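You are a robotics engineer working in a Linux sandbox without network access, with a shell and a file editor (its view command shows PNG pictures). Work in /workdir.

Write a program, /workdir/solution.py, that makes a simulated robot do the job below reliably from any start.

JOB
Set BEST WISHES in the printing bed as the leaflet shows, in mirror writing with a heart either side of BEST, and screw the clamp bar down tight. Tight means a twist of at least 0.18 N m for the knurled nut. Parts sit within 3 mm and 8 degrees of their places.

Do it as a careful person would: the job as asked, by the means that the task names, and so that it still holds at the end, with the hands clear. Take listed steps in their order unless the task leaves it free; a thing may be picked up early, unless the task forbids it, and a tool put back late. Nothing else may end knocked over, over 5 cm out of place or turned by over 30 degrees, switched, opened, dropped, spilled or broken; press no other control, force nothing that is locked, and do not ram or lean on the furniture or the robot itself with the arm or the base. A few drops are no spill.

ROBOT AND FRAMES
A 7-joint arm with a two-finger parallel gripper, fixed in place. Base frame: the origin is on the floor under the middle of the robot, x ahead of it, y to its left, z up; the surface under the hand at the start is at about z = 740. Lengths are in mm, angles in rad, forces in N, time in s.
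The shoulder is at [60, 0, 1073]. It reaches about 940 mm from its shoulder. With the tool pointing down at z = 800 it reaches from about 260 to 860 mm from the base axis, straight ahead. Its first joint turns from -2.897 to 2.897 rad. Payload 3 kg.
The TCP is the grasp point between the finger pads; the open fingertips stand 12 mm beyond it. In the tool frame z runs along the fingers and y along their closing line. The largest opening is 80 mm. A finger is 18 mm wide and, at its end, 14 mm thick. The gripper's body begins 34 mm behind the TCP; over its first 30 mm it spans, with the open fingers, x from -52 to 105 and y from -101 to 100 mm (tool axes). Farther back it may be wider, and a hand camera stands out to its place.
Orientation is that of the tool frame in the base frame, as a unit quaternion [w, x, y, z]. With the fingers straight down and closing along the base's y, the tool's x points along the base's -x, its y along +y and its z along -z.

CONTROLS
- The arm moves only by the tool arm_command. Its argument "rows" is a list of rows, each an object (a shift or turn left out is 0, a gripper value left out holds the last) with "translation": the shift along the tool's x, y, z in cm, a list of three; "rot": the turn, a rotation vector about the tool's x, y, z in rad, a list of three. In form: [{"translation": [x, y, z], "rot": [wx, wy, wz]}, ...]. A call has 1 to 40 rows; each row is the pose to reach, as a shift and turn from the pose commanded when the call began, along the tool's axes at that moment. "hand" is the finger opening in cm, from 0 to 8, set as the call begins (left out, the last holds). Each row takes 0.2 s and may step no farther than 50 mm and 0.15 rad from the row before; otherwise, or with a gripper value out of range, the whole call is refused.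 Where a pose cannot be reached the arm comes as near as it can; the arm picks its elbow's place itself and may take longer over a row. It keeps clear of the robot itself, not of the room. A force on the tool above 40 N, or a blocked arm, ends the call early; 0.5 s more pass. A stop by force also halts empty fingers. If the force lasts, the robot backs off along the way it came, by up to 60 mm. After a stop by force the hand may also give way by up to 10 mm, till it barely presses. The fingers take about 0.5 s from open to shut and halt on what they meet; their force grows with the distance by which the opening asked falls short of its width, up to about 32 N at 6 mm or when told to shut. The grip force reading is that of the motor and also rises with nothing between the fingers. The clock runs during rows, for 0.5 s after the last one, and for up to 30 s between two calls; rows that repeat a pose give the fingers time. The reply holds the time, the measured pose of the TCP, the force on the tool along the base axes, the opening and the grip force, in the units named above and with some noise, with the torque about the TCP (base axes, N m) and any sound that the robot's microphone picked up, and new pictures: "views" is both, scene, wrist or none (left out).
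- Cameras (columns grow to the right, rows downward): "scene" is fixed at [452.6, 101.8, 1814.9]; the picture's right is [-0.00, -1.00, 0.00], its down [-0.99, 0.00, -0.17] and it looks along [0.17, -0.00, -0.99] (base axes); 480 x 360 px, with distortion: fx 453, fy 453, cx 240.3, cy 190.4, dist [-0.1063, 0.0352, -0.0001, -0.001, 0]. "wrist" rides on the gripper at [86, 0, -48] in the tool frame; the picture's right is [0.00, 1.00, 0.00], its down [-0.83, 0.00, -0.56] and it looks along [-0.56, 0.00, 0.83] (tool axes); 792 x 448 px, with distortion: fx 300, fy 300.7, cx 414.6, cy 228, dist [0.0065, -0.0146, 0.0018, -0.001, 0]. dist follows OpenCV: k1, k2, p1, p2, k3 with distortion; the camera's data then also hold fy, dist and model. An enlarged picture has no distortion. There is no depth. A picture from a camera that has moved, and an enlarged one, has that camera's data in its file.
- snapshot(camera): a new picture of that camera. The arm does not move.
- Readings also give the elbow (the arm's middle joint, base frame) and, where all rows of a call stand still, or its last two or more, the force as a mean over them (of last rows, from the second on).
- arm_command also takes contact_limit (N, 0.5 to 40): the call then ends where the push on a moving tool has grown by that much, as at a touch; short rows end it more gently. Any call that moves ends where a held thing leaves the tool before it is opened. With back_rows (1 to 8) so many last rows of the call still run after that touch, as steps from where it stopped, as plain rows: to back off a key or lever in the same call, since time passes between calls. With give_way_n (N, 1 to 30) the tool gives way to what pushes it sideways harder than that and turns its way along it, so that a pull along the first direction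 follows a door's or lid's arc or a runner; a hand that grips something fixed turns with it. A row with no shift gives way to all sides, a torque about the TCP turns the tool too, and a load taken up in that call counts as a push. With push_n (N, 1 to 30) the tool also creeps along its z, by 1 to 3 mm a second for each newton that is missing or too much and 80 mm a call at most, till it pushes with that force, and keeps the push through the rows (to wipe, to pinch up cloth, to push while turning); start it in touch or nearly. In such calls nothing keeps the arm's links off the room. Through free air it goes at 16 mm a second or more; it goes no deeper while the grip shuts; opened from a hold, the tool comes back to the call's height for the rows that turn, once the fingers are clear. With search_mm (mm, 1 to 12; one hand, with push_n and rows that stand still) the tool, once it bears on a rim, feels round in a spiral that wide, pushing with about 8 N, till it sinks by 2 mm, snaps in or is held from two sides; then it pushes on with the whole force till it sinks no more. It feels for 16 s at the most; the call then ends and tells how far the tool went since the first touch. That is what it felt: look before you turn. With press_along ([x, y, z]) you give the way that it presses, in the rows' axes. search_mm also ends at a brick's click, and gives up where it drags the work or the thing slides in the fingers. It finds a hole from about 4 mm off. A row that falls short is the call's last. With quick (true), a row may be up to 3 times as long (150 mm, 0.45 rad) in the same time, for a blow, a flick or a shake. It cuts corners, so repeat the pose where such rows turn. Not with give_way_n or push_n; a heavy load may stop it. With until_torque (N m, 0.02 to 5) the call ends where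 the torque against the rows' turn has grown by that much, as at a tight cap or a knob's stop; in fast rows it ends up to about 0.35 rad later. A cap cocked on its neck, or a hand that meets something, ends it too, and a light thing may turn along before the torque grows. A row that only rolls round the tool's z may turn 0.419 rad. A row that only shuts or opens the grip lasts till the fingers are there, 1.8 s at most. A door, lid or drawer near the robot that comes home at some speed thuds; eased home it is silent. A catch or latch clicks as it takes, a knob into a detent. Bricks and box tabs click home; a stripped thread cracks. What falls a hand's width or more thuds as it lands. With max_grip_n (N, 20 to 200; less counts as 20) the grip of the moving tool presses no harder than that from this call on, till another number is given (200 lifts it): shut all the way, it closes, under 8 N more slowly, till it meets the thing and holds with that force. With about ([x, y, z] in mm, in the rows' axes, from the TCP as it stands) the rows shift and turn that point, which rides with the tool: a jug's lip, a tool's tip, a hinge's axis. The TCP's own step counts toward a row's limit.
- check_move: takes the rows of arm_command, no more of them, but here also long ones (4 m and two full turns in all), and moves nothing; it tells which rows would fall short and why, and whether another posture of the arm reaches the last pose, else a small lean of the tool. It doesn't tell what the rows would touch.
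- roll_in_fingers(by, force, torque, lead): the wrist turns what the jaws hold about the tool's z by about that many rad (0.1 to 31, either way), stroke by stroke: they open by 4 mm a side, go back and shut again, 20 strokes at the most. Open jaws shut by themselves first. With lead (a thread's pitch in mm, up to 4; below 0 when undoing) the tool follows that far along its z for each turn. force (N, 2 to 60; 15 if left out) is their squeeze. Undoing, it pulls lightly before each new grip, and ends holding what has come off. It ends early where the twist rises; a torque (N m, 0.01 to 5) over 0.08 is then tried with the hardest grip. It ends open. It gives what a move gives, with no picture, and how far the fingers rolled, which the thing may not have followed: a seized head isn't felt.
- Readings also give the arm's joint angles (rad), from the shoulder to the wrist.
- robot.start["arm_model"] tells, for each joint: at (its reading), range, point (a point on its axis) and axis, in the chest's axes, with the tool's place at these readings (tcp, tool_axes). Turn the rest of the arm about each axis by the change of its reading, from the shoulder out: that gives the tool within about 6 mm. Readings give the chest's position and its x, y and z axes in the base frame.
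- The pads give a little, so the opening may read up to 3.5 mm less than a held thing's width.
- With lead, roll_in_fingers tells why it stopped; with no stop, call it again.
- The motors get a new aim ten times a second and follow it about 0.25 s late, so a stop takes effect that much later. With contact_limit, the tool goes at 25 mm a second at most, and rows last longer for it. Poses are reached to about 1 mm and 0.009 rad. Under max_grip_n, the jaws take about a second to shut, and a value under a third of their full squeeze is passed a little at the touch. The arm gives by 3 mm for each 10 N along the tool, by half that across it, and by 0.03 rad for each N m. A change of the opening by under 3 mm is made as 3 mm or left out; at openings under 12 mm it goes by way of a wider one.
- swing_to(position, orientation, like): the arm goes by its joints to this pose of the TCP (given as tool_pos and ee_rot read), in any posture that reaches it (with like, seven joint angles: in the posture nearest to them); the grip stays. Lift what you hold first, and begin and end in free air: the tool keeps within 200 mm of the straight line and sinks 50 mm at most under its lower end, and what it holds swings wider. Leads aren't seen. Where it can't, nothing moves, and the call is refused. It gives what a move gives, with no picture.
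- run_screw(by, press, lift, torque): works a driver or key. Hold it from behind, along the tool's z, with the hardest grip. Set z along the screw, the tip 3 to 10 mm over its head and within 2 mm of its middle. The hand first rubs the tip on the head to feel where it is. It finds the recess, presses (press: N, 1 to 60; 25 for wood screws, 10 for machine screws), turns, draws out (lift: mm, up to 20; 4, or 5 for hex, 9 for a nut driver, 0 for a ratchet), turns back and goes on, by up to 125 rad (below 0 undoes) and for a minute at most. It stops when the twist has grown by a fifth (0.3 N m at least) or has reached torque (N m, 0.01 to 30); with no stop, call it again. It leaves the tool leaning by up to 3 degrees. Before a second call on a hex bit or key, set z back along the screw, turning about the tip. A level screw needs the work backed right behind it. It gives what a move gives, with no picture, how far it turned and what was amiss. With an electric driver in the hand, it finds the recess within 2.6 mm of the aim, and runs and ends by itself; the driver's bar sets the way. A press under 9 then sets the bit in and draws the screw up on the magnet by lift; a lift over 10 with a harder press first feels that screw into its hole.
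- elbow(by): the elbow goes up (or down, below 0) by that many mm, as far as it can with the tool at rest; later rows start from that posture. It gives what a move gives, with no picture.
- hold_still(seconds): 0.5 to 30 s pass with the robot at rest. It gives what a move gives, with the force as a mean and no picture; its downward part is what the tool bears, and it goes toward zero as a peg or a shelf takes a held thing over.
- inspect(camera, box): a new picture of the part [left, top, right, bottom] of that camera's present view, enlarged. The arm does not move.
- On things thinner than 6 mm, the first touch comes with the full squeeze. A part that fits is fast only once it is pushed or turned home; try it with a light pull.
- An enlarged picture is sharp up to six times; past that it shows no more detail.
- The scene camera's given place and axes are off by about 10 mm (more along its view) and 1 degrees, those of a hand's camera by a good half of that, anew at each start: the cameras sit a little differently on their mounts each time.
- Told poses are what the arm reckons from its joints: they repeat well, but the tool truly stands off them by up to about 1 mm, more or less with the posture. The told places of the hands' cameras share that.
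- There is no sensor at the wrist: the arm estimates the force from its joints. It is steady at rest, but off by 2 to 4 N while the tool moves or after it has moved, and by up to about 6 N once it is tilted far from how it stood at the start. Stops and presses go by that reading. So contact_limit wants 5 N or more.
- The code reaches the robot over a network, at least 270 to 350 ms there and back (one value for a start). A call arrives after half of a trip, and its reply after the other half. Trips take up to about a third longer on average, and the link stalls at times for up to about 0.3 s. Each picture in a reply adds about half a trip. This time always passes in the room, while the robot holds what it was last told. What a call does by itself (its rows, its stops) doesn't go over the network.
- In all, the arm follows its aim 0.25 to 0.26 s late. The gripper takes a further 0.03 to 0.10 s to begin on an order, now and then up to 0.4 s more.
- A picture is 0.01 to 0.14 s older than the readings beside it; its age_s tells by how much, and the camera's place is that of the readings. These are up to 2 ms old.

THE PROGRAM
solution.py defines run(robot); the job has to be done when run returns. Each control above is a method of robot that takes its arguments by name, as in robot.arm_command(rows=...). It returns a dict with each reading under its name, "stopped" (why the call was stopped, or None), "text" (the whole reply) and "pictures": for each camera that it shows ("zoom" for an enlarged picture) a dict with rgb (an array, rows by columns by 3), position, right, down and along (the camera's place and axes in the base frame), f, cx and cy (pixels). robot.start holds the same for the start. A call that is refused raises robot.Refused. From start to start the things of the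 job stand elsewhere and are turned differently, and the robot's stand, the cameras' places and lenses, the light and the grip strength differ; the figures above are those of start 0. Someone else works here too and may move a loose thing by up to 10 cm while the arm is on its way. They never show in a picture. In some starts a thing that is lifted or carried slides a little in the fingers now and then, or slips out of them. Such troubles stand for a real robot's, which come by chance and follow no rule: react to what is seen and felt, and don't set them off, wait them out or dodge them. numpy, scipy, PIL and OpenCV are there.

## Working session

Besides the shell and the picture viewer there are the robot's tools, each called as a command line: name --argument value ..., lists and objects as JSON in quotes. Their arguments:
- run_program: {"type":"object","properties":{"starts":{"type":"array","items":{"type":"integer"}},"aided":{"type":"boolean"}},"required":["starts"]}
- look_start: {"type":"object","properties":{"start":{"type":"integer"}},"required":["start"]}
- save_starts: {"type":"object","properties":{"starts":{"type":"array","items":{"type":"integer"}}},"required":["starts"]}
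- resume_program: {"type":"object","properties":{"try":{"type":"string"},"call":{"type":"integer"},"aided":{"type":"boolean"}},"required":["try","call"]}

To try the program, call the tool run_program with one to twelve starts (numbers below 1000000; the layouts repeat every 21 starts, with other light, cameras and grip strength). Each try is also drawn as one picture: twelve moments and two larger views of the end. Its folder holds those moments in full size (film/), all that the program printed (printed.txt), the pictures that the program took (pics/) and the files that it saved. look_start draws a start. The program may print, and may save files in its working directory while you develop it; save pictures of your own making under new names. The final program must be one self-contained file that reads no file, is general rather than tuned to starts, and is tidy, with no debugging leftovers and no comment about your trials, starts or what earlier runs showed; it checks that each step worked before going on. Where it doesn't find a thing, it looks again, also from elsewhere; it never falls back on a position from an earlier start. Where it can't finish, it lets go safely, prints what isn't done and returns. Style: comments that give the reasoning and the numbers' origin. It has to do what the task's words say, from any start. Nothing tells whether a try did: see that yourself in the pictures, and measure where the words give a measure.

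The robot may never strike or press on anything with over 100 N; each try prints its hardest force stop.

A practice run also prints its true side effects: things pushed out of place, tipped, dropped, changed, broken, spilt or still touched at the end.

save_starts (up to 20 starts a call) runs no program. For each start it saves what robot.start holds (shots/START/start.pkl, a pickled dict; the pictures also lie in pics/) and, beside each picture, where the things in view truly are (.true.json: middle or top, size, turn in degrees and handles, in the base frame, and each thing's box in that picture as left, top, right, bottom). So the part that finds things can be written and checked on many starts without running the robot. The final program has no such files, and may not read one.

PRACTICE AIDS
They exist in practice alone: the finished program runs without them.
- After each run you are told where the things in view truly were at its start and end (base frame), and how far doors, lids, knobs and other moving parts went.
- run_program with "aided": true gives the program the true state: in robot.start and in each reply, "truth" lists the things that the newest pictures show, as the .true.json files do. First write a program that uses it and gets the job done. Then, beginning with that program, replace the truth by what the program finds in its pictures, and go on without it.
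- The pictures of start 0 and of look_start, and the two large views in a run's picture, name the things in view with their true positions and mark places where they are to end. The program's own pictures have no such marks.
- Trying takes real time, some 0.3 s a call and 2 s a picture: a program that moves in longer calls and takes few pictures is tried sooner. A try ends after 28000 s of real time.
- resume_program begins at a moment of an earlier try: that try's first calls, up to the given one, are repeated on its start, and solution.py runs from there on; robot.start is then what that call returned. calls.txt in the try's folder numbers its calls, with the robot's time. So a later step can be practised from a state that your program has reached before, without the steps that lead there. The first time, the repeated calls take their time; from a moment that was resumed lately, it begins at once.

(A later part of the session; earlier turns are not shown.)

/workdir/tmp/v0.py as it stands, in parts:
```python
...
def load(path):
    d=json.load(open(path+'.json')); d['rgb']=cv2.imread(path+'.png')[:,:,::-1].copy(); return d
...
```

```bash
cd /workdir && cat src/a_geom.py && cat src/d_arm.py
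```

```text
import itertools
import math

import cv2
import numpy as np
from scipy.optimize import linear_sum_assignment
from scipy.spatial.transform import Rotation

# ---------------------------------------------------------------------------
# Poses: 4 x 4 matrices, mm and rad, in the base frame unless named otherwise.
# ---------------------------------------------------------------------------

X, Y, Z = np.eye(3)


def turn(vector):
    """Rotation matrix of a rotation vector."""
    return cv2.Rodrigues(np.asarray(vector, float))[0]


def turn_vector(matrix):
    return Rotation.from_matrix(matrix[:3, :3]).as_rotvec()


def pose(place=(0, 0, 0), axes=None):
    out = np.eye(4)
    out[:3, 3] = place
    if axes is not None:
        out[:3, :3] = axes
    return out


def inverse(frame):
    return pose(-frame[:3, :3].T @ frame[:3, 3], frame[:3, :3].T)


def carry(frame, points):
    """Points given in a frame, as seen from outside it."""
    return np.asarray(points, float) @ frame[:3, :3].T + frame[:3, 3]


def shifted(frame, by):
    return pose(frame[:3, 3] + by, frame[:3, :3])


def nudged(frame, step):
    """The frame shifted by step[:3] and turned about its own origin by step[3:]."""
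    return pose(frame[:3, 3] + step[:3], turn(step[3:]) @ frame[:3, :3])


def apart(a, b):
    """Distance and angle between two poses."""
    cosine = (np.trace(a[:3, :3].T @ b[:3, :3]) - 1) / 2
    return np.linalg.norm(a[:3, 3] - b[:3, 3]), math.acos(np.clip(cosine, -1, 1))


def unit(vectors):
    vectors = np.asarray(vectors, float)
    return vectors / np.maximum(np.linalg.norm(vectors, axis=-1, keepdims=True), 1e-12)


def heading(vector):
    return math.atan2(vector[1], vector[0])


def level(angle):
    return np.array([math.cos(angle), math.sin(angle), 0.0])


def wrap(angle):
    return (angle + math.pi) % (2 * math.pi) - math.pi


def grid(*axes):
    return np.array(list(itertools.product(*axes)), float)


class Shape:
    """A rigid thing as a union of convex prisms, for drawing its edges and casting rays."""

    def __init__(self, prisms):
        sides = max(len(outline) for outline, *_ in prisms) + 2
        self.planes = np.zeros((len(prisms), sides, 4))
        self.planes[:, :, 3] = -1e6          # padding: a plane that holds everything
        self.stuff = np.array([prism[4] for prism in prisms])
        self.corners, edges = [], []
        for index, (outline, low, high, axis, _) in enumerate(prisms):
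            outline = np.asarray(outline, float)
            count = len(outline)
            ends = [np.roll(np.c_[np.full(count, h), outline], axis, axis=1) for h in (low, high)]
            along = np.eye(3)[axis]
            normals = unit(np.cross(np.roll(ends[0], -1, axis=0) - ends[0], along))
            self.planes[index, :count] = np.c_[normals, -np.sum(normals * ends[0], axis=1)]
            self.planes[index, count:count + 2] = [[*-along, low], [*along, -high]]
            self.corners.append(np.vstack(ends))
            for i in range(count):
                j = (i + 1) % count
                edges += [(ends[0][i], ends[0][j], normals[i], -along),
                          (ends[1][i], ends[1][j], normals[i], along),
                          (ends[0][i], ends[1][i], normals[i - 1], normals[i])]
        self.edges = np.array(edges)
        self.points = np.vstack(self.corners)
        self.middle = (self.points.min(axis=0) + self.points.max(axis=0)) / 2
        self.radius = np.linalg.norm(self.points - self.middle, axis=1).max()

    def cast(self, eye, targets):
        """Along rays from eye (0) through targets (1): where the first prism is met, and which."""
        rays = (targets - eye).astype(np.float32)
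        rate = np.einsum("nk,sfk->nsf", rays, self.planes[..., :3].astype(np.float32))
        rate[np.abs(rate) < 1e-9] = 1e-9
        at = -(self.planes[..., :3] @ eye + self.planes[..., 3]).astype(np.float32) / rate
        enter = np.where(rate < 0, at, -np.inf).max(axis=2)
        leave = np.where(rate > 0, at, np.inf).min(axis=2)
        enter[(enter >= leave) | (leave < 0)] = np.inf
        first = enter.min(axis=1)
        return first, np.where(np.isfinite(first), enter.argmin(axis=1), -1)

    def distance(self, points):
        """Distance of points from the shape (a little short near corners), below 0 inside."""
        reach = np.einsum("nk,sfk->nsf", points, self.planes[..., :3]) + self.planes[..., 3]
        return reach.max(axis=2).min(axis=1)

    def outline(self, eye, spacing, creases):
        """Points and directions of the edges that show from eye: those between two different
        stuffs and, with creases, those between two faces of one stuff as well."""
        a, b, one, other = self.edges.transpose(1, 0, 2)
        faces = np.sum((eye - a) * one, axis=1) > 0, np.sum((eye - a) * other, axis=1) > 0
        sharp = np.sum(one * other, axis=1) < 0.8
        chosen = np.flatnonzero((faces[0] != faces[1]) | (faces[0] & sharp & creases))
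        counts = np.maximum(np.linalg.norm(b - a, axis=1)[chosen] // spacing, 1).astype(int)
        edge = np.repeat(chosen, counts)
        share = np.concatenate([(np.arange(n) + 0.5) / n for n in counts])
        points = a[edge] + share[:, None] * (b - a)[edge]
        along = unit(b - a)[edge]
        # Where two prisms meet, the edge lies on a face of the one that stands on the other.
        if not creases:
            foot = np.flatnonzero(faces[0] & faces[1] & sharp)
        across = 0.2 * unit(np.cross(along, points - eye))
        depth, hit = self.cast(eye, np.vstack([points, points + across, points - across]))
        count = len(points)
        seen = depth[:count] > 1 - 0.3 / np.linalg.norm(points - eye, axis=1)
        left, right = np.where(hit < 0, NOTHING, self.stuff[hit])[count:].reshape(2, count)
        keep = seen & ((left != right) | creases)
        self.last = edge[keep], share[keep]
        return points[keep], along[keep], left[keep], right[keep]


NOTHING, METAL, BLACK, WOOD, RUBBER, BLUE, PAPER = range(7)


def box(xs, ys, zs, stuff):
    return [(xs[0], ys[0]), (xs[1], ys[0]), (xs[1], ys[1]), (xs[0], ys[1])], zs[0], zs[1], 2, stuff


def disc(x, radius, zs, stuff, sides=24):
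    angles = np.arange(sides) * 2 * math.pi / sides
    return np.c_[x + radius * np.cos(angles), radius * np.sin(angles)], zs[0], zs[1], 2, stuff


def ridge(middle, width, zs, chamfer, ends, axis, stuff):
    """A bar along x (axis 0) or y (axis 1) with both upper edges chamfered."""
    w, (low, top) = width / 2, zs
    section = np.array([(-w, low), (w, low), (w, top - chamfer), (w - chamfer, top),
                        (chamfer - w, top), (-w, top - chamfer)]) + (middle, 0)
    return (section if axis == 0 else section[::-1, ::-1]), ends[0], ends[1], axis, stuff


def squared(matrix):
    """The rotation nearest to a matrix of rounded axes."""
    u, _, vt = np.linalg.svd(matrix)
    return u @ vt
# ---------------------------------------------------------------------------
# The arm: its kinematics, and moves given as poses in the base frame.
# ---------------------------------------------------------------------------

DOWN = np.diag([-1.0, 1.0, -1.0])   # fingers down, camera on the side of the robot
JOINT_MARGIN = 0.07                 # rad kept from the end of each joint's range
LEAST_BEND = 0.74                   # the elbow is stretched at 0.47; this keeps 7 mm of reach


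class Setback(Exception):
    """A step didn't work; it can be tried again after a new look."""


class Dropped(Setback):
    """The carried thing is no longer in the fingers."""


class Chain:
    """The arm's joints after robot.start["arm_model"], for many postures at once."""

    def __init__(self, start):
        model = start["arm_model"]
        chest = pose(start["chest position"], np.array(start["chest axes"]).T)
        self.at = np.array(model["at"])
        self.low, self.high = np.array(model["range"]).T + [[JOINT_MARGIN], [-JOINT_MARGIN]]
        self.low[3] = LEAST_BEND
        self.points = carry(chest, model["point"])
        self.axes = unit(model["axis"]) @ chest[:3, :3].T
        self.tool = chest @ pose(model["tcp"], squared(np.array(model["tool_axes"]).T))
        self.cross = np.cross(np.eye(3), self.axes[:, None])

    def forward(self, joints):
        """The tool's poses, and a point on each joint's axis with that axis."""
        angle = (np.atleast_2d(joints) - self.at)[..., None, None]
        links = np.tile(np.eye(4), (len(angle), 7, 1, 1))
        links[..., :3, :3] += (np.sin(angle) * self.cross
                               + (1 - np.cos(angle)) * (self.cross @ self.cross))
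        links[..., :3, 3] = self.points - np.einsum("njab,jb->nja", links[..., :3, :3], self.points)
        for j in range(1, 7):
            links[:, j] = links[:, j - 1] @ links[:, j]
        points = np.einsum("njab,jb->nja", links[..., :3, :3], self.points) + links[..., :3, 3]
        axes = np.einsum("njab,jb->nja", links[..., :3, :3], self.axes)
        return links[:, 6] @ self.tool, points, axes

    def step(self, joints, goals, wish):
        """One least-squares step toward the goals, with the spare freedom spent on wish.
        Also gives the error before the step: 300 mm count as much as 1 rad."""
        tools, points, axes = self.forward(joints)
        twist = Rotation.from_matrix(goals[:, :3, :3] @ tools[:, :3, :3].transpose(0, 2, 1))
        error = np.c_[(goals - tools)[:, :3, 3] / 300, twist.as_rotvec()]
        rates = np.concatenate([np.cross(axes, tools[:, None, :3, 3] - points) / 300, axes], axis=2)
        solver = rates @ np.linalg.inv(rates.transpose(0, 2, 1) @ rates + 1e-4 * np.eye(6))
        move = wish + np.einsum("njk,nk->nj", solver, error - np.einsum("njk,nj->nk", rates, wish))
        move /= np.maximum(np.abs(move).max(axis=1, keepdims=True) / 0.4, 1)
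        return joints + move, np.linalg.norm(error, axis=1)

    def solve(self, goals):
        """Postures with the elbow up for these poses, and how strained each is (inf: none)."""
        goals = np.asarray(goals)
        joints = np.tile([0, 0.6, 0, 1.8, 0, 0.8, 0.0], (len(goals), 1))
        joints[:, 0] = np.arctan2(goals[:, 1, 3], goals[:, 0, 3] - self.points[0, 0])
        rest = self.forward(joints)[0][:, :3, :3].transpose(0, 2, 1) @ goals[:, :3, :3]
        roll = np.arctan2(rest[:, 1, 0] - rest[:, 0, 1], rest[:, 0, 0] + rest[:, 1, 1])
        middle = (self.low[6] + self.high[6]) / 2
        joints[:, 6] = wrap(roll - middle) + middle
        for count in range(30):
            wish = 0.5 * (np.maximum(self.low + 0.25 - joints, 0)
                          - np.maximum(joints - self.high + 0.25, 0))
            wish[:, 2] -= 0.25 * joints[:, 2]
            joints, error = self.step(joints, goals, wish * (count < 24))
            joints = np.clip(joints, self.low, self.high)
        room = np.minimum(joints - self.low, self.high - joints)
        strain = np.maximum(0.3 - room, 0).sum(axis=1) * 3 + 0.3 * np.abs(joints[:, 2])
        return joints, np.where(error < 0.003, strain, np.inf)

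    def follow(self, joints, path):
        """The postures along a path of close poses, moving the joints least as the robot does;
        None if a joint would run out of its range."""
        joints, out = np.array([joints], float), []
        low = np.minimum(self.low - 0.04, joints[0] - 0.02)
        high = np.maximum(self.high + 0.04, joints[0] + 0.02)
        for goal in path:
            for _ in range(3):
                joints, error = self.step(joints, goal[None], 0 * joints)
            if error[0] > 0.005 or (joints < low).any() or (joints > high).any():
                return None
            out.append(joints[0])
        return np.array(out)


def between(a, b, reach=45.0, angle=0.135):
    """Poses on the straight way from a to b (b included), at most this far apart; a row may
    step 50 mm and 0.15 rad."""
    twist = turn_vector(b[:3, :3] @ a[:3, :3].T)
    way = np.r_[b[:3, 3] - a[:3, 3], twist]
    count = max(1, math.ceil(np.linalg.norm(way[:3]) / reach),
                math.ceil(np.linalg.norm(twist) / angle))
    return [nudged(a, way * k / count) for k in range(1, count + 1)]


def through(poses, **pace):
    return [p for a, b in zip(poses, poses[1:]) for p in between(a, b, **pace)]


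class Arm:
    """Sends poses as rows. Rows count from the commanded pose, which the robot doesn't tell
    and which its sticking joints miss by up to 1 mm, so a Kalman filter keeps track of it."""

    SCATTER = np.diag([0.5 ** 2] * 3 + [0.004 ** 2] * 3)

    def __init__(self, robot):
        self.robot = robot
        self.chain = Chain(robot.start)
        self.read(robot.start)
        self.aim, self.doubt = self.tool, self.SCATTER

    def read(self, reply):
        self.reply = reply
        w, x, y, z = reply["ee_rot"]
        self.tool = pose(reply["tool_pos"], Rotation.from_quat([x, y, z, w]).as_matrix())
        self.joints = np.array(reply["joint angles"])
        self.gap = reply["finger_gap"]
        return reply

    def restart(self, reply):
        """After a stop or one of the robot's own motions, the command is the measured pose."""
        self.read(reply)
        self.aim, self.doubt = self.tool, self.SCATTER
        return reply

    def run(self, path, **options):
        """Goes through poses that are a row apart. Gives the reason of a stop, or None."""
        path = list(path)
        while path:
            # A call has 40 rows at most, and its turns have to stay under half a circle.
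            count = 1
            while count < min(len(path), 40) and apart(self.aim, path[count])[1] < 2.8:
                count += 1
            part, path = path[:count], path[count:]
            steps = [inverse(self.aim) @ goal for goal in part]
            rows = [{"translation": (step[:3, 3] / 10).tolist(), "rot": turn_vector(step).tolist()}
                    for step in steps]
            reply = self.read(self.robot.arm_command(rows=rows, **options))
            if reply["stopped"] or apart(self.tool, part[-1])[0] > 8:
                self.restart(reply)
                return reply["stopped"] or "the arm fell short"
            self.track(part[-1], touching="contact_limit" in options)
        return None

    def track(self, goal, touching):
        spread = np.eye(6)
        spread[:3, 3:] = np.cross(goal[:3, 3] - self.aim[:3, 3], np.eye(3))
        self.aim = goal
        self.doubt = spread @ self.doubt @ spread.T + 0.01 * self.SCATTER
        if not touching:
            gain = self.doubt @ np.linalg.inv(self.doubt + self.SCATTER)
            miss = np.r_[(self.tool - goal)[:3, 3], turn_vector(self.tool[:3, :3] @ goal[:3, :3].T)]
            self.aim = nudged(goal, gain @ miss)
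            self.doubt = self.doubt - gain @ self.doubt

    def swing(self, goal, joints):
        x, y, z, w = Rotation.from_matrix(goal[:3, :3]).as_quat().tolist()
        try:
            self.restart(self.robot.swing_to(position=goal[:3, 3].tolist(),
                                             orientation=[w, x, y, z], like=joints.tolist()))
        except self.robot.Refused as refusal:
            raise Setback(f"no swing: {refusal}") from refusal
```

```bash
cd /workdir && cat tmp/collect.py && cat tmp/v0.py && cat tmp/fitbed2.py && cat tmp/mont.py
```

```text
def run(robot):
    import json
    arm=Arm(robot); ch=arm.chain
    def told(p): return pose(p['position'],squared(np.array([p['right'],p['down'],p['along']]).T))
    M=inverse(arm.tool)@told(robot.start['pictures']['wrist']); w=robot.start['pictures']['wrist']
    log=[]
    def mat_of(pics):
        xs=np.arange(1200,100,-4.); ys=np.arange(1100,-600,-4.); P=grid(xs,ys,[748]); m=0
        for p in pics:
            K=np.array([[p['f'],0,p['cx']],[0,p['fy'],p['cy']],[0,0,1]]); rgb=cv2.undistort(p['rgb'],K,np.array(p['dist']))
            q=carry(inverse(told(p)),P); uv=(q[:,:2]/np.maximum(q[:,2:],1e-3)*p['f']+[p['cx'],p['cy']]).reshape(len(xs),len(ys),2).astype(np.float32)
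            L=np.log(cv2.remap(cv2.GaussianBlur(rgb,(3,3),0),uv[...,0],uv[...,1],cv2.INTER_LINEAR).astype(np.float32)+6)
            m=m|cv2.morphologyEx(((L[...,1]-L[...,0]>.2)&(L[...,1]-L[...,2]>.08)).astype(np.uint8),cv2.MORPH_OPEN,np.ones((3,3)))
        n,lab,st,_=cv2.connectedComponentsWithStats(m); k=1+st[1:,4].argmax()
        r=cv2.minAreaRect(P[(lab==k).ravel(),:2].astype(np.float32)); a=r[2] if r[1][0]<r[1][1] else r[2]-90
        return np.array([*r[0],748]),np.radians((a+90)%180-90)
    def go(G,**kw):
        q,s=ch.solve([G]); q=q[0]
        if not np.isfinite(s[0]): return False
        n=int(np.abs(q-arm.joints).max()/.1)+2
        way=list(ch.forward(np.linspace(arm.joints,q,n))[0]); way[0]=arm.aim; way[-1]=G
        for p in way[1:-1]: p[2,3]=max(p[2,3],min(way[0][2,3],G[2,3]))
        path=through(way); f=ch.follow(arm.joints,path)
        r=arm.run(path,**kw)
        if abs(arm.joints[2]-q[2])>.5:
            t=arm.reply['clock']; arm.swing(G,q); print('swing',arm.reply['clock']-t,(arm.tool-G)[:3,3].round(1),arm.joints,q.round(2))
        return True
    def view(T,dist,az,el,off):
        R=turn(Z*az)@turn(-Y*(el+off-0.596))@DOWN
        d=level(az)*math.sin(el)-Z*math.cos(el)
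        return pose(T-dist*d-R@M[:3,3],R)
    def zoom(P,tag):
        q=carry(inverse(arm.tool@M),P); uv=q[:,:2]/q[:,2:]*w['f']+[w['cx'],w['cy']]
        c=(uv.max(0)+uv.min(0))/2; h=min(448,max(75,np.ptp(uv[:,1]),np.ptp(uv[:,0])*448/792)); sz=np.array([h*792/448,h])
        l=np.clip(c-sz/2,0,[792,448]-sz)
        r=robot.inspect(camera='wrist',box=[int(x) for x in np.r_[l,l+sz]])
        keep(r['pictures']['zoom'],tag,r)
    def keep(p,tag,r):
        log.append(dict(tag=tag,pos=list(map(float,p['position'])),cx=float(p['cx']),cy=float(p['cy']),truth=r.get('truth')))
    c,a=mat_of(robot.start['pictures'].values())
    go(view(c,480,a,0.45,0.15),views='wrist'); p=arm.reply['pictures']['wrist']; keep(p,'over',arm.reply)
    c,a=mat_of([p]); MT=pose(c,turn(Z*(a-math.pi/2))); print('mat',c,a)
    truth=robot.start['truth']+arm.reply['truth']
    zoom(carry(MT,grid([-240,240],[180,350],[-8,270])[[0,3,4,7]]),'leaflet')
    b=[t for t in truth if t['name']=='printing bed'][0]; B=pose([*b['centre'][:2],748],turn(Z*np.radians(b['yaw'])))
    for az,el,off in((0,.55,.25),(-1.5,.35,.15),(0,.1,.2),(1.5,.6,.15),(2.6,.2,.25)):
        for e2 in(el,el-.2,el+.2):
            if go(view(B[:3,3],290,a+az,e2,off)): zoom(carry(B,grid([-120,120],[-65,65],[8])),'bed'); break
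    go(view(c,480,a,0.45,0.15))
    for i,y in enumerate((-250,-65,120)):
        for x in (-340,0,340)[::1 if i%2==0 else -1]:
            T=carry(MT,[x,y,10])
            for el in(.15,.3,.45,.6):
                if go(view(T,380,a,el,.22)): zoom(carry(MT,grid([x-195,x+195],[y-110,y+110],[10])),'tile'); break
    seen=set()
    for t in truth:
        k=tuple(t['centre'])
        if k in seen or not(t['tilt']>0 or t['foot_top_z'][0]<745 or t['name']=='clamp bar'): continue
        seen.add(k); T=np.array(k); s=125 if t['name']=='clamp bar' else 45
        for az in((0.3,) if s>100 else (-1.3,0.3,1.9)):
            for el in(.6,.8,.4):
                G=view(T,170+s,heading(T)+az,el,.1)
                if G[0,3]<800 and go(G): zoom(T+grid([-s,s],[-s,s],[0]),'close'); break
    json.dump(dict(log=log,mat=[c.tolist(),a]),open('log.json','w'))
    go(view(c+level(a)*60,480,a,0.6,0.0),views='wrist')
import sys,json; sys.path.insert(0,'/workdir/src')
from a_geom import *
from scipy.optimize import least_squares
def load(path):
    d=json.load(open(path+'.json')); d['rgb']=cv2.imread(path+'.png')[:,:,::-1].copy(); return d
class V:
    def __init__(s,pic):
        R=np.array([pic['right'],pic['down'],pic['along']]).T; u,_,vt=np.linalg.svd(R)
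        s.told=pose(pic['position'],u@vt); s.f=pic['f']; s.c=np.array([pic['cx'],pic['cy']]); s.rgb=pic['rgb']
        s.img=cv2.GaussianBlur(np.sqrt(s.rgb.astype(np.float32)+4),(0,0),0.8)
    def cam(s,m): return s.told@pose(m[:3],turn(m[3:]))
    def proj(s,P,m):
        q=carry(inverse(s.cam(m)),P); return q[:,:2]/q[:,2:]*s.f+s.c
    def search(s,uv,n,rng):
        k=np.arange(-rng,rng+1); t=np.c_[-n[:,1],n[:,0]]
        prof=0
        for o in(-2,0,2):
            g=(uv[:,None]+k[None,:,None]*n[:,None]+o*t[:,None]).astype(np.float32)
            prof=prof+cv2.remap(s.img,g[...,0],g[...,1],cv2.INTER_LINEAR,borderMode=cv2.BORDER_REPLICATE)/3
        g=np.linalg.norm(prof[:,2:]-prof[:,:-2],axis=2)
        w=g*np.exp(-0.5*(k[1:-1]/rng/0.8)**2)
        i=np.clip(w.argmax(1),1,len(k)-4); r=np.arange(len(i))
        a,b,c=g[r,i-1],g[r,i],g[r,i+1]
        off=k[1:-1][i]+np.clip(0.5*(a-c)/np.minimum(a-2*b+c,-1e-6),-1,1)
        return uv+off[:,None]*n,b
def fitgeo(views,make,g,T,m,free_g,free_T,free_m,rngs,creases=False,spacing=2,thr=0.5):
    g=dict(g)
    for rng in rngs:
        sh=make(g); obs=[]
        for v in views:
            eye=carry(inverse(T),v.cam(m)[:3,3])
            P,A,l,r=sh.outline(eye,spacing,creases); e,f=sh.last
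            uv=v.proj(carry(T,P),m); t=unit(v.proj(carry(T,P+0.1*A),m)-uv); n=np.c_[-t[:,1],t[:,0]]
            h,w=v.rgb.shape[:2]
            ok=(uv[:,0]>3)&(uv[:,1]>3)&(uv[:,0]<w-4)&(uv[:,1]<h-4)
            sc=v.f/np.linalg.norm(eye)
            q,st=v.search(uv[ok],n[ok],max(3,int(rng*sc)))
            k=st>thr
            obs.append((v,e[ok][k],f[ok][k],q[k],n[ok][k],sc))
        def unpack(x):
            gg=dict(g); gg.update(zip(free_g,x[:len(free_g)])); x=x[len(free_g):]
            d=np.zeros(6); d[free_T]=x[:len(free_T)]; mm=m.copy(); mm[free_m]+=x[len(free_T):]
            return gg,nudged(T,d),mm
        def res(x,sep=False):
            gg,TT,mm=unpack(x); s2=make(gg); out=[]
            for v,e,f,q,n,sc in obs:
                E=s2.edges[e]; P=E[:,0]+f[:,None]*(E[:,1]-E[:,0])
                out.append(np.sum((v.proj(carry(TT,P),mm)-q)*n,1)/sc)
            return out if sep else np.concatenate(out)
        x0=np.r_[[g[k] for k in free_g],np.zeros(len(free_T)+len(free_m))]
        s=least_squares(res,x0,loss='cauchy',f_scale=max(0.15,rng/6),x_scale='jac',max_nfev=12)
        g,T,m=unpack(s.x)
    print('med',[round(float(np.median(np.abs(r))),2) for r in res(np.r_[[g[k] for k in free_g],s.x[len(free_g):]*0],True)])
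    return g,T,m
def overlay(v,sh,T,m,creases=True):
    im=v.rgb[:,:,::-1].copy(); eye=carry(inverse(T),v.cam(m)[:3,3])
    P=sh.outline(eye,0.7,creases)[0]
    for p in v.proj(carry(T,P),m):
        if abs(p).max()<2000: cv2.circle(im,(int(p[0]*16),int(p[1]*16)),12,(0,0,255),-1,cv2.LINE_AA,4)
    return im
def mont(ims,cols,sc=1,name='tmp/a.png'):
    ims=[cv2.resize(i,None,fx=sc,fy=sc,interpolation=cv2.INTER_AREA) for i in ims]
    h=max(i.shape[0] for i in ims); w=max(i.shape[1] for i in ims)
    ims=[cv2.copyMakeBorder(i,0,h-i.shape[0],0,w-i.shape[1],0) for i in ims]
    while len(ims)%cols: ims.append(ims[0]*0)
    cv2.imwrite('/workdir/'+name,np.vstack([np.hstack(ims[i:i+cols]) for i in range(0,len(ims),cols)]))
from v0 import *
import pickle
exec(open('fitbed.py').read().split("g=dict(t=5")[0])
g,T,m=pickle.load(open('/workdir/tmp/bed.pkl','rb'))
def make(g):
    p=[box((-110,110),(-54,54),(g['b'],g['t']),METAL)]
    for s in(-1,1):
        for y in(g['yi'],g['yo']): p.append(ridge(s*y,g['rw'],(g['t'],g['rt']),g['rc'],(-g['rl'],g['rl']),0,BLACK))
        for i in range(7): p.append(ridge((i-3)*g['pitch'],g['dw'],(g['t'],g['dt']),g['dc'],sorted((s*g['yi'],s*g['yo'])),1,BLACK))
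        p.append(disc(s*g['sx'],g['sr'],(g['t'],g['st']),WOOD)); p.append(disc(s*g['sx'],3,(g['st'],g['top']-1),RUBBER,12)); p.append(disc(s*g['sx'],2,(g['st'],g['top']),BLUE,12))
    return Shape(p)
g['b']=2
P='/workdir/runs/006_start0/pics/'
vs=[V(load(P+n+'_zoom')) for n in('003','006','008','011','015','019')]
P='/workdir/runs/007_start0/pics/'
vs+=[V(load(P+n+'_zoom')) for n in('004','005','007','008','011','012','013','015','017')]
for it in range(3):
    for v in vs:
        import io,contextlib
        with contextlib.redirect_stdout(io.StringIO()):
            _,_,mm=fitgeo([v],make,g,T,m,[],[],[0,1,2] if v.f>1300 else [0,1,2,3,4,5],[1,.6] if it==0 else [.5])
        v.told=v.cam(mm)@inverse(pose(m[:3],turn(m[3:])))
        if it==0: print((mm-m).round(3))
    g,T,m=fitgeo(vs,make,g,T,m,['b','yi','yo','rl','pitch','sx','rw','rt','dw','dt','sr','st','top','rc'],[],[],[.8,.5])
    print({k:round(float(v),2) for k,v in g.items()})
mont([overlay(vs[i],make(g),T,m,False) for i in(6,7,8,13)],2)
import sys,cv2,numpy as np
# usage: mont.py cols scale files...
cols=int(sys.argv[1]); sc=float(sys.argv[2]); ims=[]
for f in sys.argv[3:]:
    im=cv2.imread(f); im=cv2.resize(im,(int(792*sc),int(448*sc)),interpolation=cv2.INTER_AREA)
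    cv2.putText(im,f.split('/')[-1][:-4],(4,14),0,0.5,(0,255,255),1); ims.append(im)
while len(ims)%cols: ims.append(ims[0]*0)
cv2.imwrite('tmp/a.png',np.vstack([np.hstack(ims[i:i+cols]) for i in range(0,len(ims),cols)]))
```

```bash
cd /workdir && cat tmp/fitrest.py; cat tmp/hand.py; cat tmp/tr.py; ls runs/012_start12 runs/012_start12/pics; cat runs/012_start12/pics/005_zoom.json; python3 -c "
import json
d=json.load(open('shots/12/pics/000_scene.true.json'))
print(type(d))
for t in (d if isinstance(d,list) else d['things']): print(t)
"
```

```text
from v0 import *
import pickle
_,T,m=pickle.load(open('/workdir/tmp/bed.pkl','rb'))
P='/workdir/runs/006_start0/pics/'
ims=[]
def blk(g): return Shape([box((-g['x'],g['x']),(-g['fy'],g['fy']),(0,g['fz']),WOOD),box((-g['x'],g['x']),(-g['by'],g['by']),(g['fz'],g['bz']),WOOD)])
g=dict(x=8,fy=13,fz=8,by=9,bz=30)
vs=[V(load(P+n+'_zoom')) for n in('043','045','048','052')]
T=pose((662,219,748),turn(Z*np.radians(-52)))
g,T,_=fitgeo(vs,blk,g,T,m,[],[0,1,2,5],[],[3,2,1.5],True,1,0.25)
g,T,_=fitgeo(vs,blk,g,T,m,list(g),[0,1,2,5],[],[1.5,1],True,1,0.25)
for it in range(2):
  for v in vs:
    _,_,mm=fitgeo([v],blk,g,T,m,[],[],[0,1],[1,.6],True,1,0.25); v.told=v.cam(mm)@inverse(pose(m[:3],turn(m[3:])))
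  g,T,_=fitgeo(vs,blk,g,T,m,list(g),[0,1,2,5],[],[.8,.5],True,1,0.25)
print({k:round(float(v),2) for k,v in g.items()},T[:3,3]); ims+=[overlay(v,blk(g),T,m) for v in vs[:2]]
def nut(g): return Shape([disc(0,g['cr'],(0,g['cz']),METAL),disc(0,g['r'],(g['cz'],g['z']),METAL),disc(0,g['h'],(g['z']-1,g['z']+.01),BLACK)])
g=dict(cr=8,cz=4,r=13,z=14,h=3.3)
vs=[V(load(P+n+'_zoom')) for n in('038','040')]
T=pose((745,468,748))
g,T,_=fitgeo(vs,nut,g,T,m,[],[0,1,2],[],[3,2,1.5],True,1,0.25)
g,T,_=fitgeo(vs,nut,g,T,m,['cr','cz','r','h'],[0,1,2],[],[1.5,1,.5],True,1,0.25)
print({k:round(float(v),2) for k,v in g.items()},T[:3,3]); ims+=[overlay(v,nut(g),T,m) for v in vs[:2]]
def bar(g): return Shape([box((-g['x'],g['x']),(-g['y'],g['y']),(0,g['t']),BLUE),box((-g['rx'],g['rx']),(-g['ry'],g['ry']),(g['t'],g['z']),BLUE)]+[disc(s*g['hx'],g['hr'],(g['t']-1,g['t']+.01),BLACK,12) for s in(-1,1)])
g=dict(x=106,y=22,t=5,rx=50,ry=5,z=17,hx=89.5,hr=3.7)
vs=[V(load(P+n+'_zoom')) for n in('028','031','034')]
T=pose((503,280,746),turn(Z*np.radians(-70)))
g,T,_=fitgeo(vs,bar,g,T,m,[],[0,1,2,3,4,5],[],[8,6,4,3,2,1.5],True,1,0.25)
g,T,_=fitgeo(vs,bar,g,T,m,list(g),[0,1,2,3,4,5],[],[2,1.5,1,.7],True,1,0.25)
print({k:round(float(v),2) for k,v in g.items()},T[:3,3],T[:3,2]); ims+=[overlay(v,bar(g),T,m) for v in vs[:2]]
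mont(ims,2,.9)
from v0 import *
import pickle
for s in (0,1,2,5,15,20):
    st=pickle.load(open(f'/workdir/shots/{s}/start.pkl','rb')); v=V(st['pictures']['wrist']); am=st['arm_model']
    T=pose(st['tool_pos'],np.array(am['tool_axes']).T); M=inverse(T)@v.told
    p=st['pictures']['wrist']; print(s,M[:3,3].round(1),M[:3,2].round(4),M[:3,0].round(4),p['f'],p['cx'],p['cy'],p['rgb'].shape,st['pictures']['scene']['rgb'].shape, st['pictures']['scene']['f'])
v=V(load('/workdir/runs/008_start0/pics/008_zoom'))
R=Rotation.from_quat([-.5,.501,-.499,.5]).as_matrix(); T=pose([700,99.6,1149],R)
def un(u,w,y):
    C=inverse(T)@v.told; d=C[:3,:3]@np.r_[(np.array([u-600,w])*0.8-v.c)/v.f,1]; y*=np.sign(C[1,3]); return (C[:3,3]+d*(y-C[1,3])/d[1]).round(0)
for n,a in dict(tipL=(905,18,54),tipR=(936,18,54),bodyL=(888,74,90),bodyR=(952,74,90),backL=(872,226,100),backR=(978,226,100),box1=(832,144,15),box2=(832,205,15),cam1=(1092,148,12),cam2=(1114,177,12),cam3=(1083,203,12),cam4=(1058,174,12)).items(): print(n,un(*a))
import json,sys,pickle,numpy as np
for s in map(int,sys.argv[1:]):
    d=pickle.load(open(f'shots/{s}/start.pkl','rb'))
    T={}
    for c in('scene','wrist'):
        for t in json.load(open(f'shots/{s}/pics/000_{c}.true.json'))['things']:
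            T[(t['name'],tuple(t['centre']))]=t
    print('==',s,d['tool_pos'],d['ee_rot'],d['chest position'],len(T))
    for t in T.values():
        if 'block' in t['name'] and t['tilt']==0 and t['foot_top_z'][0]==748 and np.hypot(*t['centre'][:2])<830 and np.hypot(*t['centre'][:2])>400: continue
        print('  ',t['name'],t['centre'],t['size'],t['yaw'],t['tilt'],t['foot_top_z'],'r=%.0f'%np.hypot(*t['centre'][:2]))
runs/012_start12:
calls.txt
film
film.png
log.json
pics
printed.txt
solution.py

runs/012_start12/pics:
000_scene.json
000_scene.png
000_wrist.json
000_wrist.png
001_wrist.json
001_wrist.png
002_zoom.json
002_zoom.png
005_zoom.json
005_zoom.png
007_zoom.json
007_zoom.png
010_zoom.json
010_zoom.png
012_zoom.json
012_zoom.png
015_zoom.json
015_zoom.png
019_zoom.json
019_zoom.png
022_zoom.json
022_zoom.png
024_zoom.json
024_zoom.png
027_zoom.json
027_zoom.png
029_zoom.json
029_zoom.png
032_zoom.json
032_zoom.png
034_zoom.json
034_zoom.png
037_zoom.json
037_zoom.png
039_zoom.json
039_zoom.png
042_zoom.json
042_zoom.png
045_zoom.json
045_zoom.png
047_zoom.json
047_zoom.png
050_zoom.json
050_zoom.png
052_wrist.json
052_wrist.png
{"position": [650.0, 137.2, 994.8], "right": [0.0072, 1.0, 0.0024], "down": [0.6948, -0.0068, 0.7191], "along": [0.7191, -0.0035, -0.6949], "f": 749.1, "cx": 396.4, "cy": 434.1, "age_s": 0.02}<class 'dict'>
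{'name': 'printing bed', 'centre': [802.0, 136.0, 763.0], 'size': [220.0, 108.0, 31.0], 'yaw': 89.0, 'tilt': 0, 'foot_top_z': [748.0, 779.0], 'box': [200, 128, 295, 188]}
{'name': 'heart block', 'centre': [768.0, -9.0, 764.0], 'size': [16.0, 26.0, 32.0], 'yaw': -11.0, 'tilt': 0, 'foot_top_z': [748.0, 780.0], 'box': [295, 175, 306, 189]}
{'name': 'letter b block', 'centre': [683.0, 384.0, 764.0], 'size': [16.0, 26.0, 32.0], 'yaw': 158.0, 'tilt': 0, 'foot_top_z': [748.0, 780.0], 'box': [134, 166, 147, 180]}
{'name': 'letter e block', 'centre': [746.0, 318.0, 764.0], 'size': [16.0, 26.0, 32.0], 'yaw': 81.0, 'tilt': 0, 'foot_top_z': [748.0, 780.0], 'box': [167, 151, 179, 165]}
{'name': 'letter s block', 'centre': [646.0, -165.0, 764.0], 'size': [16.0, 26.0, 32.0], 'yaw': 173.0, 'tilt': 0, 'foot_top_z': [748.0, 780.0], 'box': [347, 239, 360, 251]}
{'name': 'letter t block', 'centre': [822.0, -188.0, 764.0], 'size': [16.0, 26.0, 32.0], 'yaw': 75.0, 'tilt': 0, 'foot_top_z': [748.0, 780.0], 'box': [370, 174, 381, 188]}
{'name': 'heart block', 'centre': [658.0, 258.0, 764.0], 'size': [16.0, 26.0, 32.0], 'yaw': 109.0, 'tilt': 0, 'foot_top_z': [748.0, 780.0], 'box': [180, 189, 189, 202]}
{'name': 'letter w block', 'centre': [508.0, -127.0, 748.0], 'size': [16.0, 26.0, 32.0], 'yaw': 96.0, 'tilt': 90, 'foot_top_z': [740.0, 756.0], 'box': [318, 289, 333, 306]}
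{'name': 'letter i block', 'centre': [779.0, 486.0, 764.0], 'size': [16.0, 26.0, 32.0], 'yaw': 48.0, 'tilt': 0, 'foot_top_z': [748.0, 780.0], 'box': [110, 124, 123, 137]}
{'name': 'letter s block', 'centre': [722.0, 22.0, 764.0], 'size': [16.0, 26.0, 32.0], 'yaw': -18.0, 'tilt': 0, 'foot_top_z': [748.0, 780.0], 'box': [278, 189, 290, 202]}
{'name': 'letter h block', 'centre': [813.0, -285.0, 764.0], 'size': [16.0, 26.0, 32.0], 'yaw': 78.0, 'tilt': 0, 'foot_top_z': [748.0, 780.0], 'box': [407, 187, 419, 201]}
{'name': 'letter e block', 'centre': [683.0, 111.0, 764.0], 'size': [16.0, 26.0, 32.0], 'yaw': -3.0, 'tilt': 0, 'foot_top_z': [748.0, 780.0], 'box': [239, 195, 251, 207]}
{'name': 'letter s block', 'centre': [582.0, 445.0, 764.0], 'size': [16.0, 26.0, 32.0], 'yaw': -104.0, 'tilt': 0, 'foot_top_z': [748.0, 780.0], 'box': [96, 197, 109, 211]}
{'name': 'clamp bar', 'centre': [558.0, 88.0, 756.0], 'size': [212.0, 44.0, 17.0], 'yaw': -99.0, 'tilt': 0, 'foot_top_z': [748.0, 765.0], 'box': [196, 227, 285, 280]}
{'name': 'knurled nut', 'centre': [690.0, 441.0, 755.0], 'size': [26.0, 26.0, 14.0], 'yaw': -26.0, 'tilt': 0, 'foot_top_z': [748.0, 762.0], 'box': [114, 160, 126, 172]}
{'name': 'knurled nut', 'centre': [684.0, -179.0, 755.0], 'size': [26.0, 26.0, 14.0], 'yaw': 100.0, 'tilt': 0, 'foot_top_z': [748.0, 762.0], 'box': [355, 226, 368, 237]}
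```

View /workdir/start0/pics/000_scene.png

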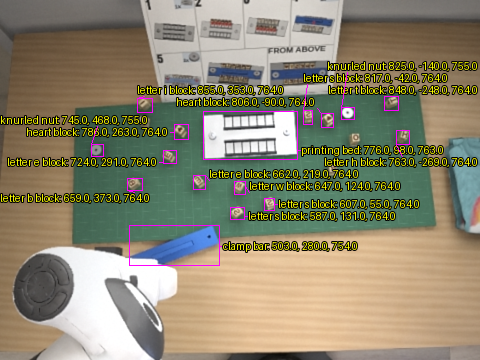

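```bash
cd /workdir && P=runs/012_start12/pics && python3 tmp/mont.py 3 0.8 $P/019_zoom.png $P/022_zoom.png $P/024_zoom.png $P/027_zoom.png $P/029_zoom.png $P/032_zoom.png $P/034_zoom.png $P/037_zoom.png $P/039_zoom.png $P/042_zoom.png $P/045_zoom.png $P/047_zoom.png
```

```text
(no output)
```

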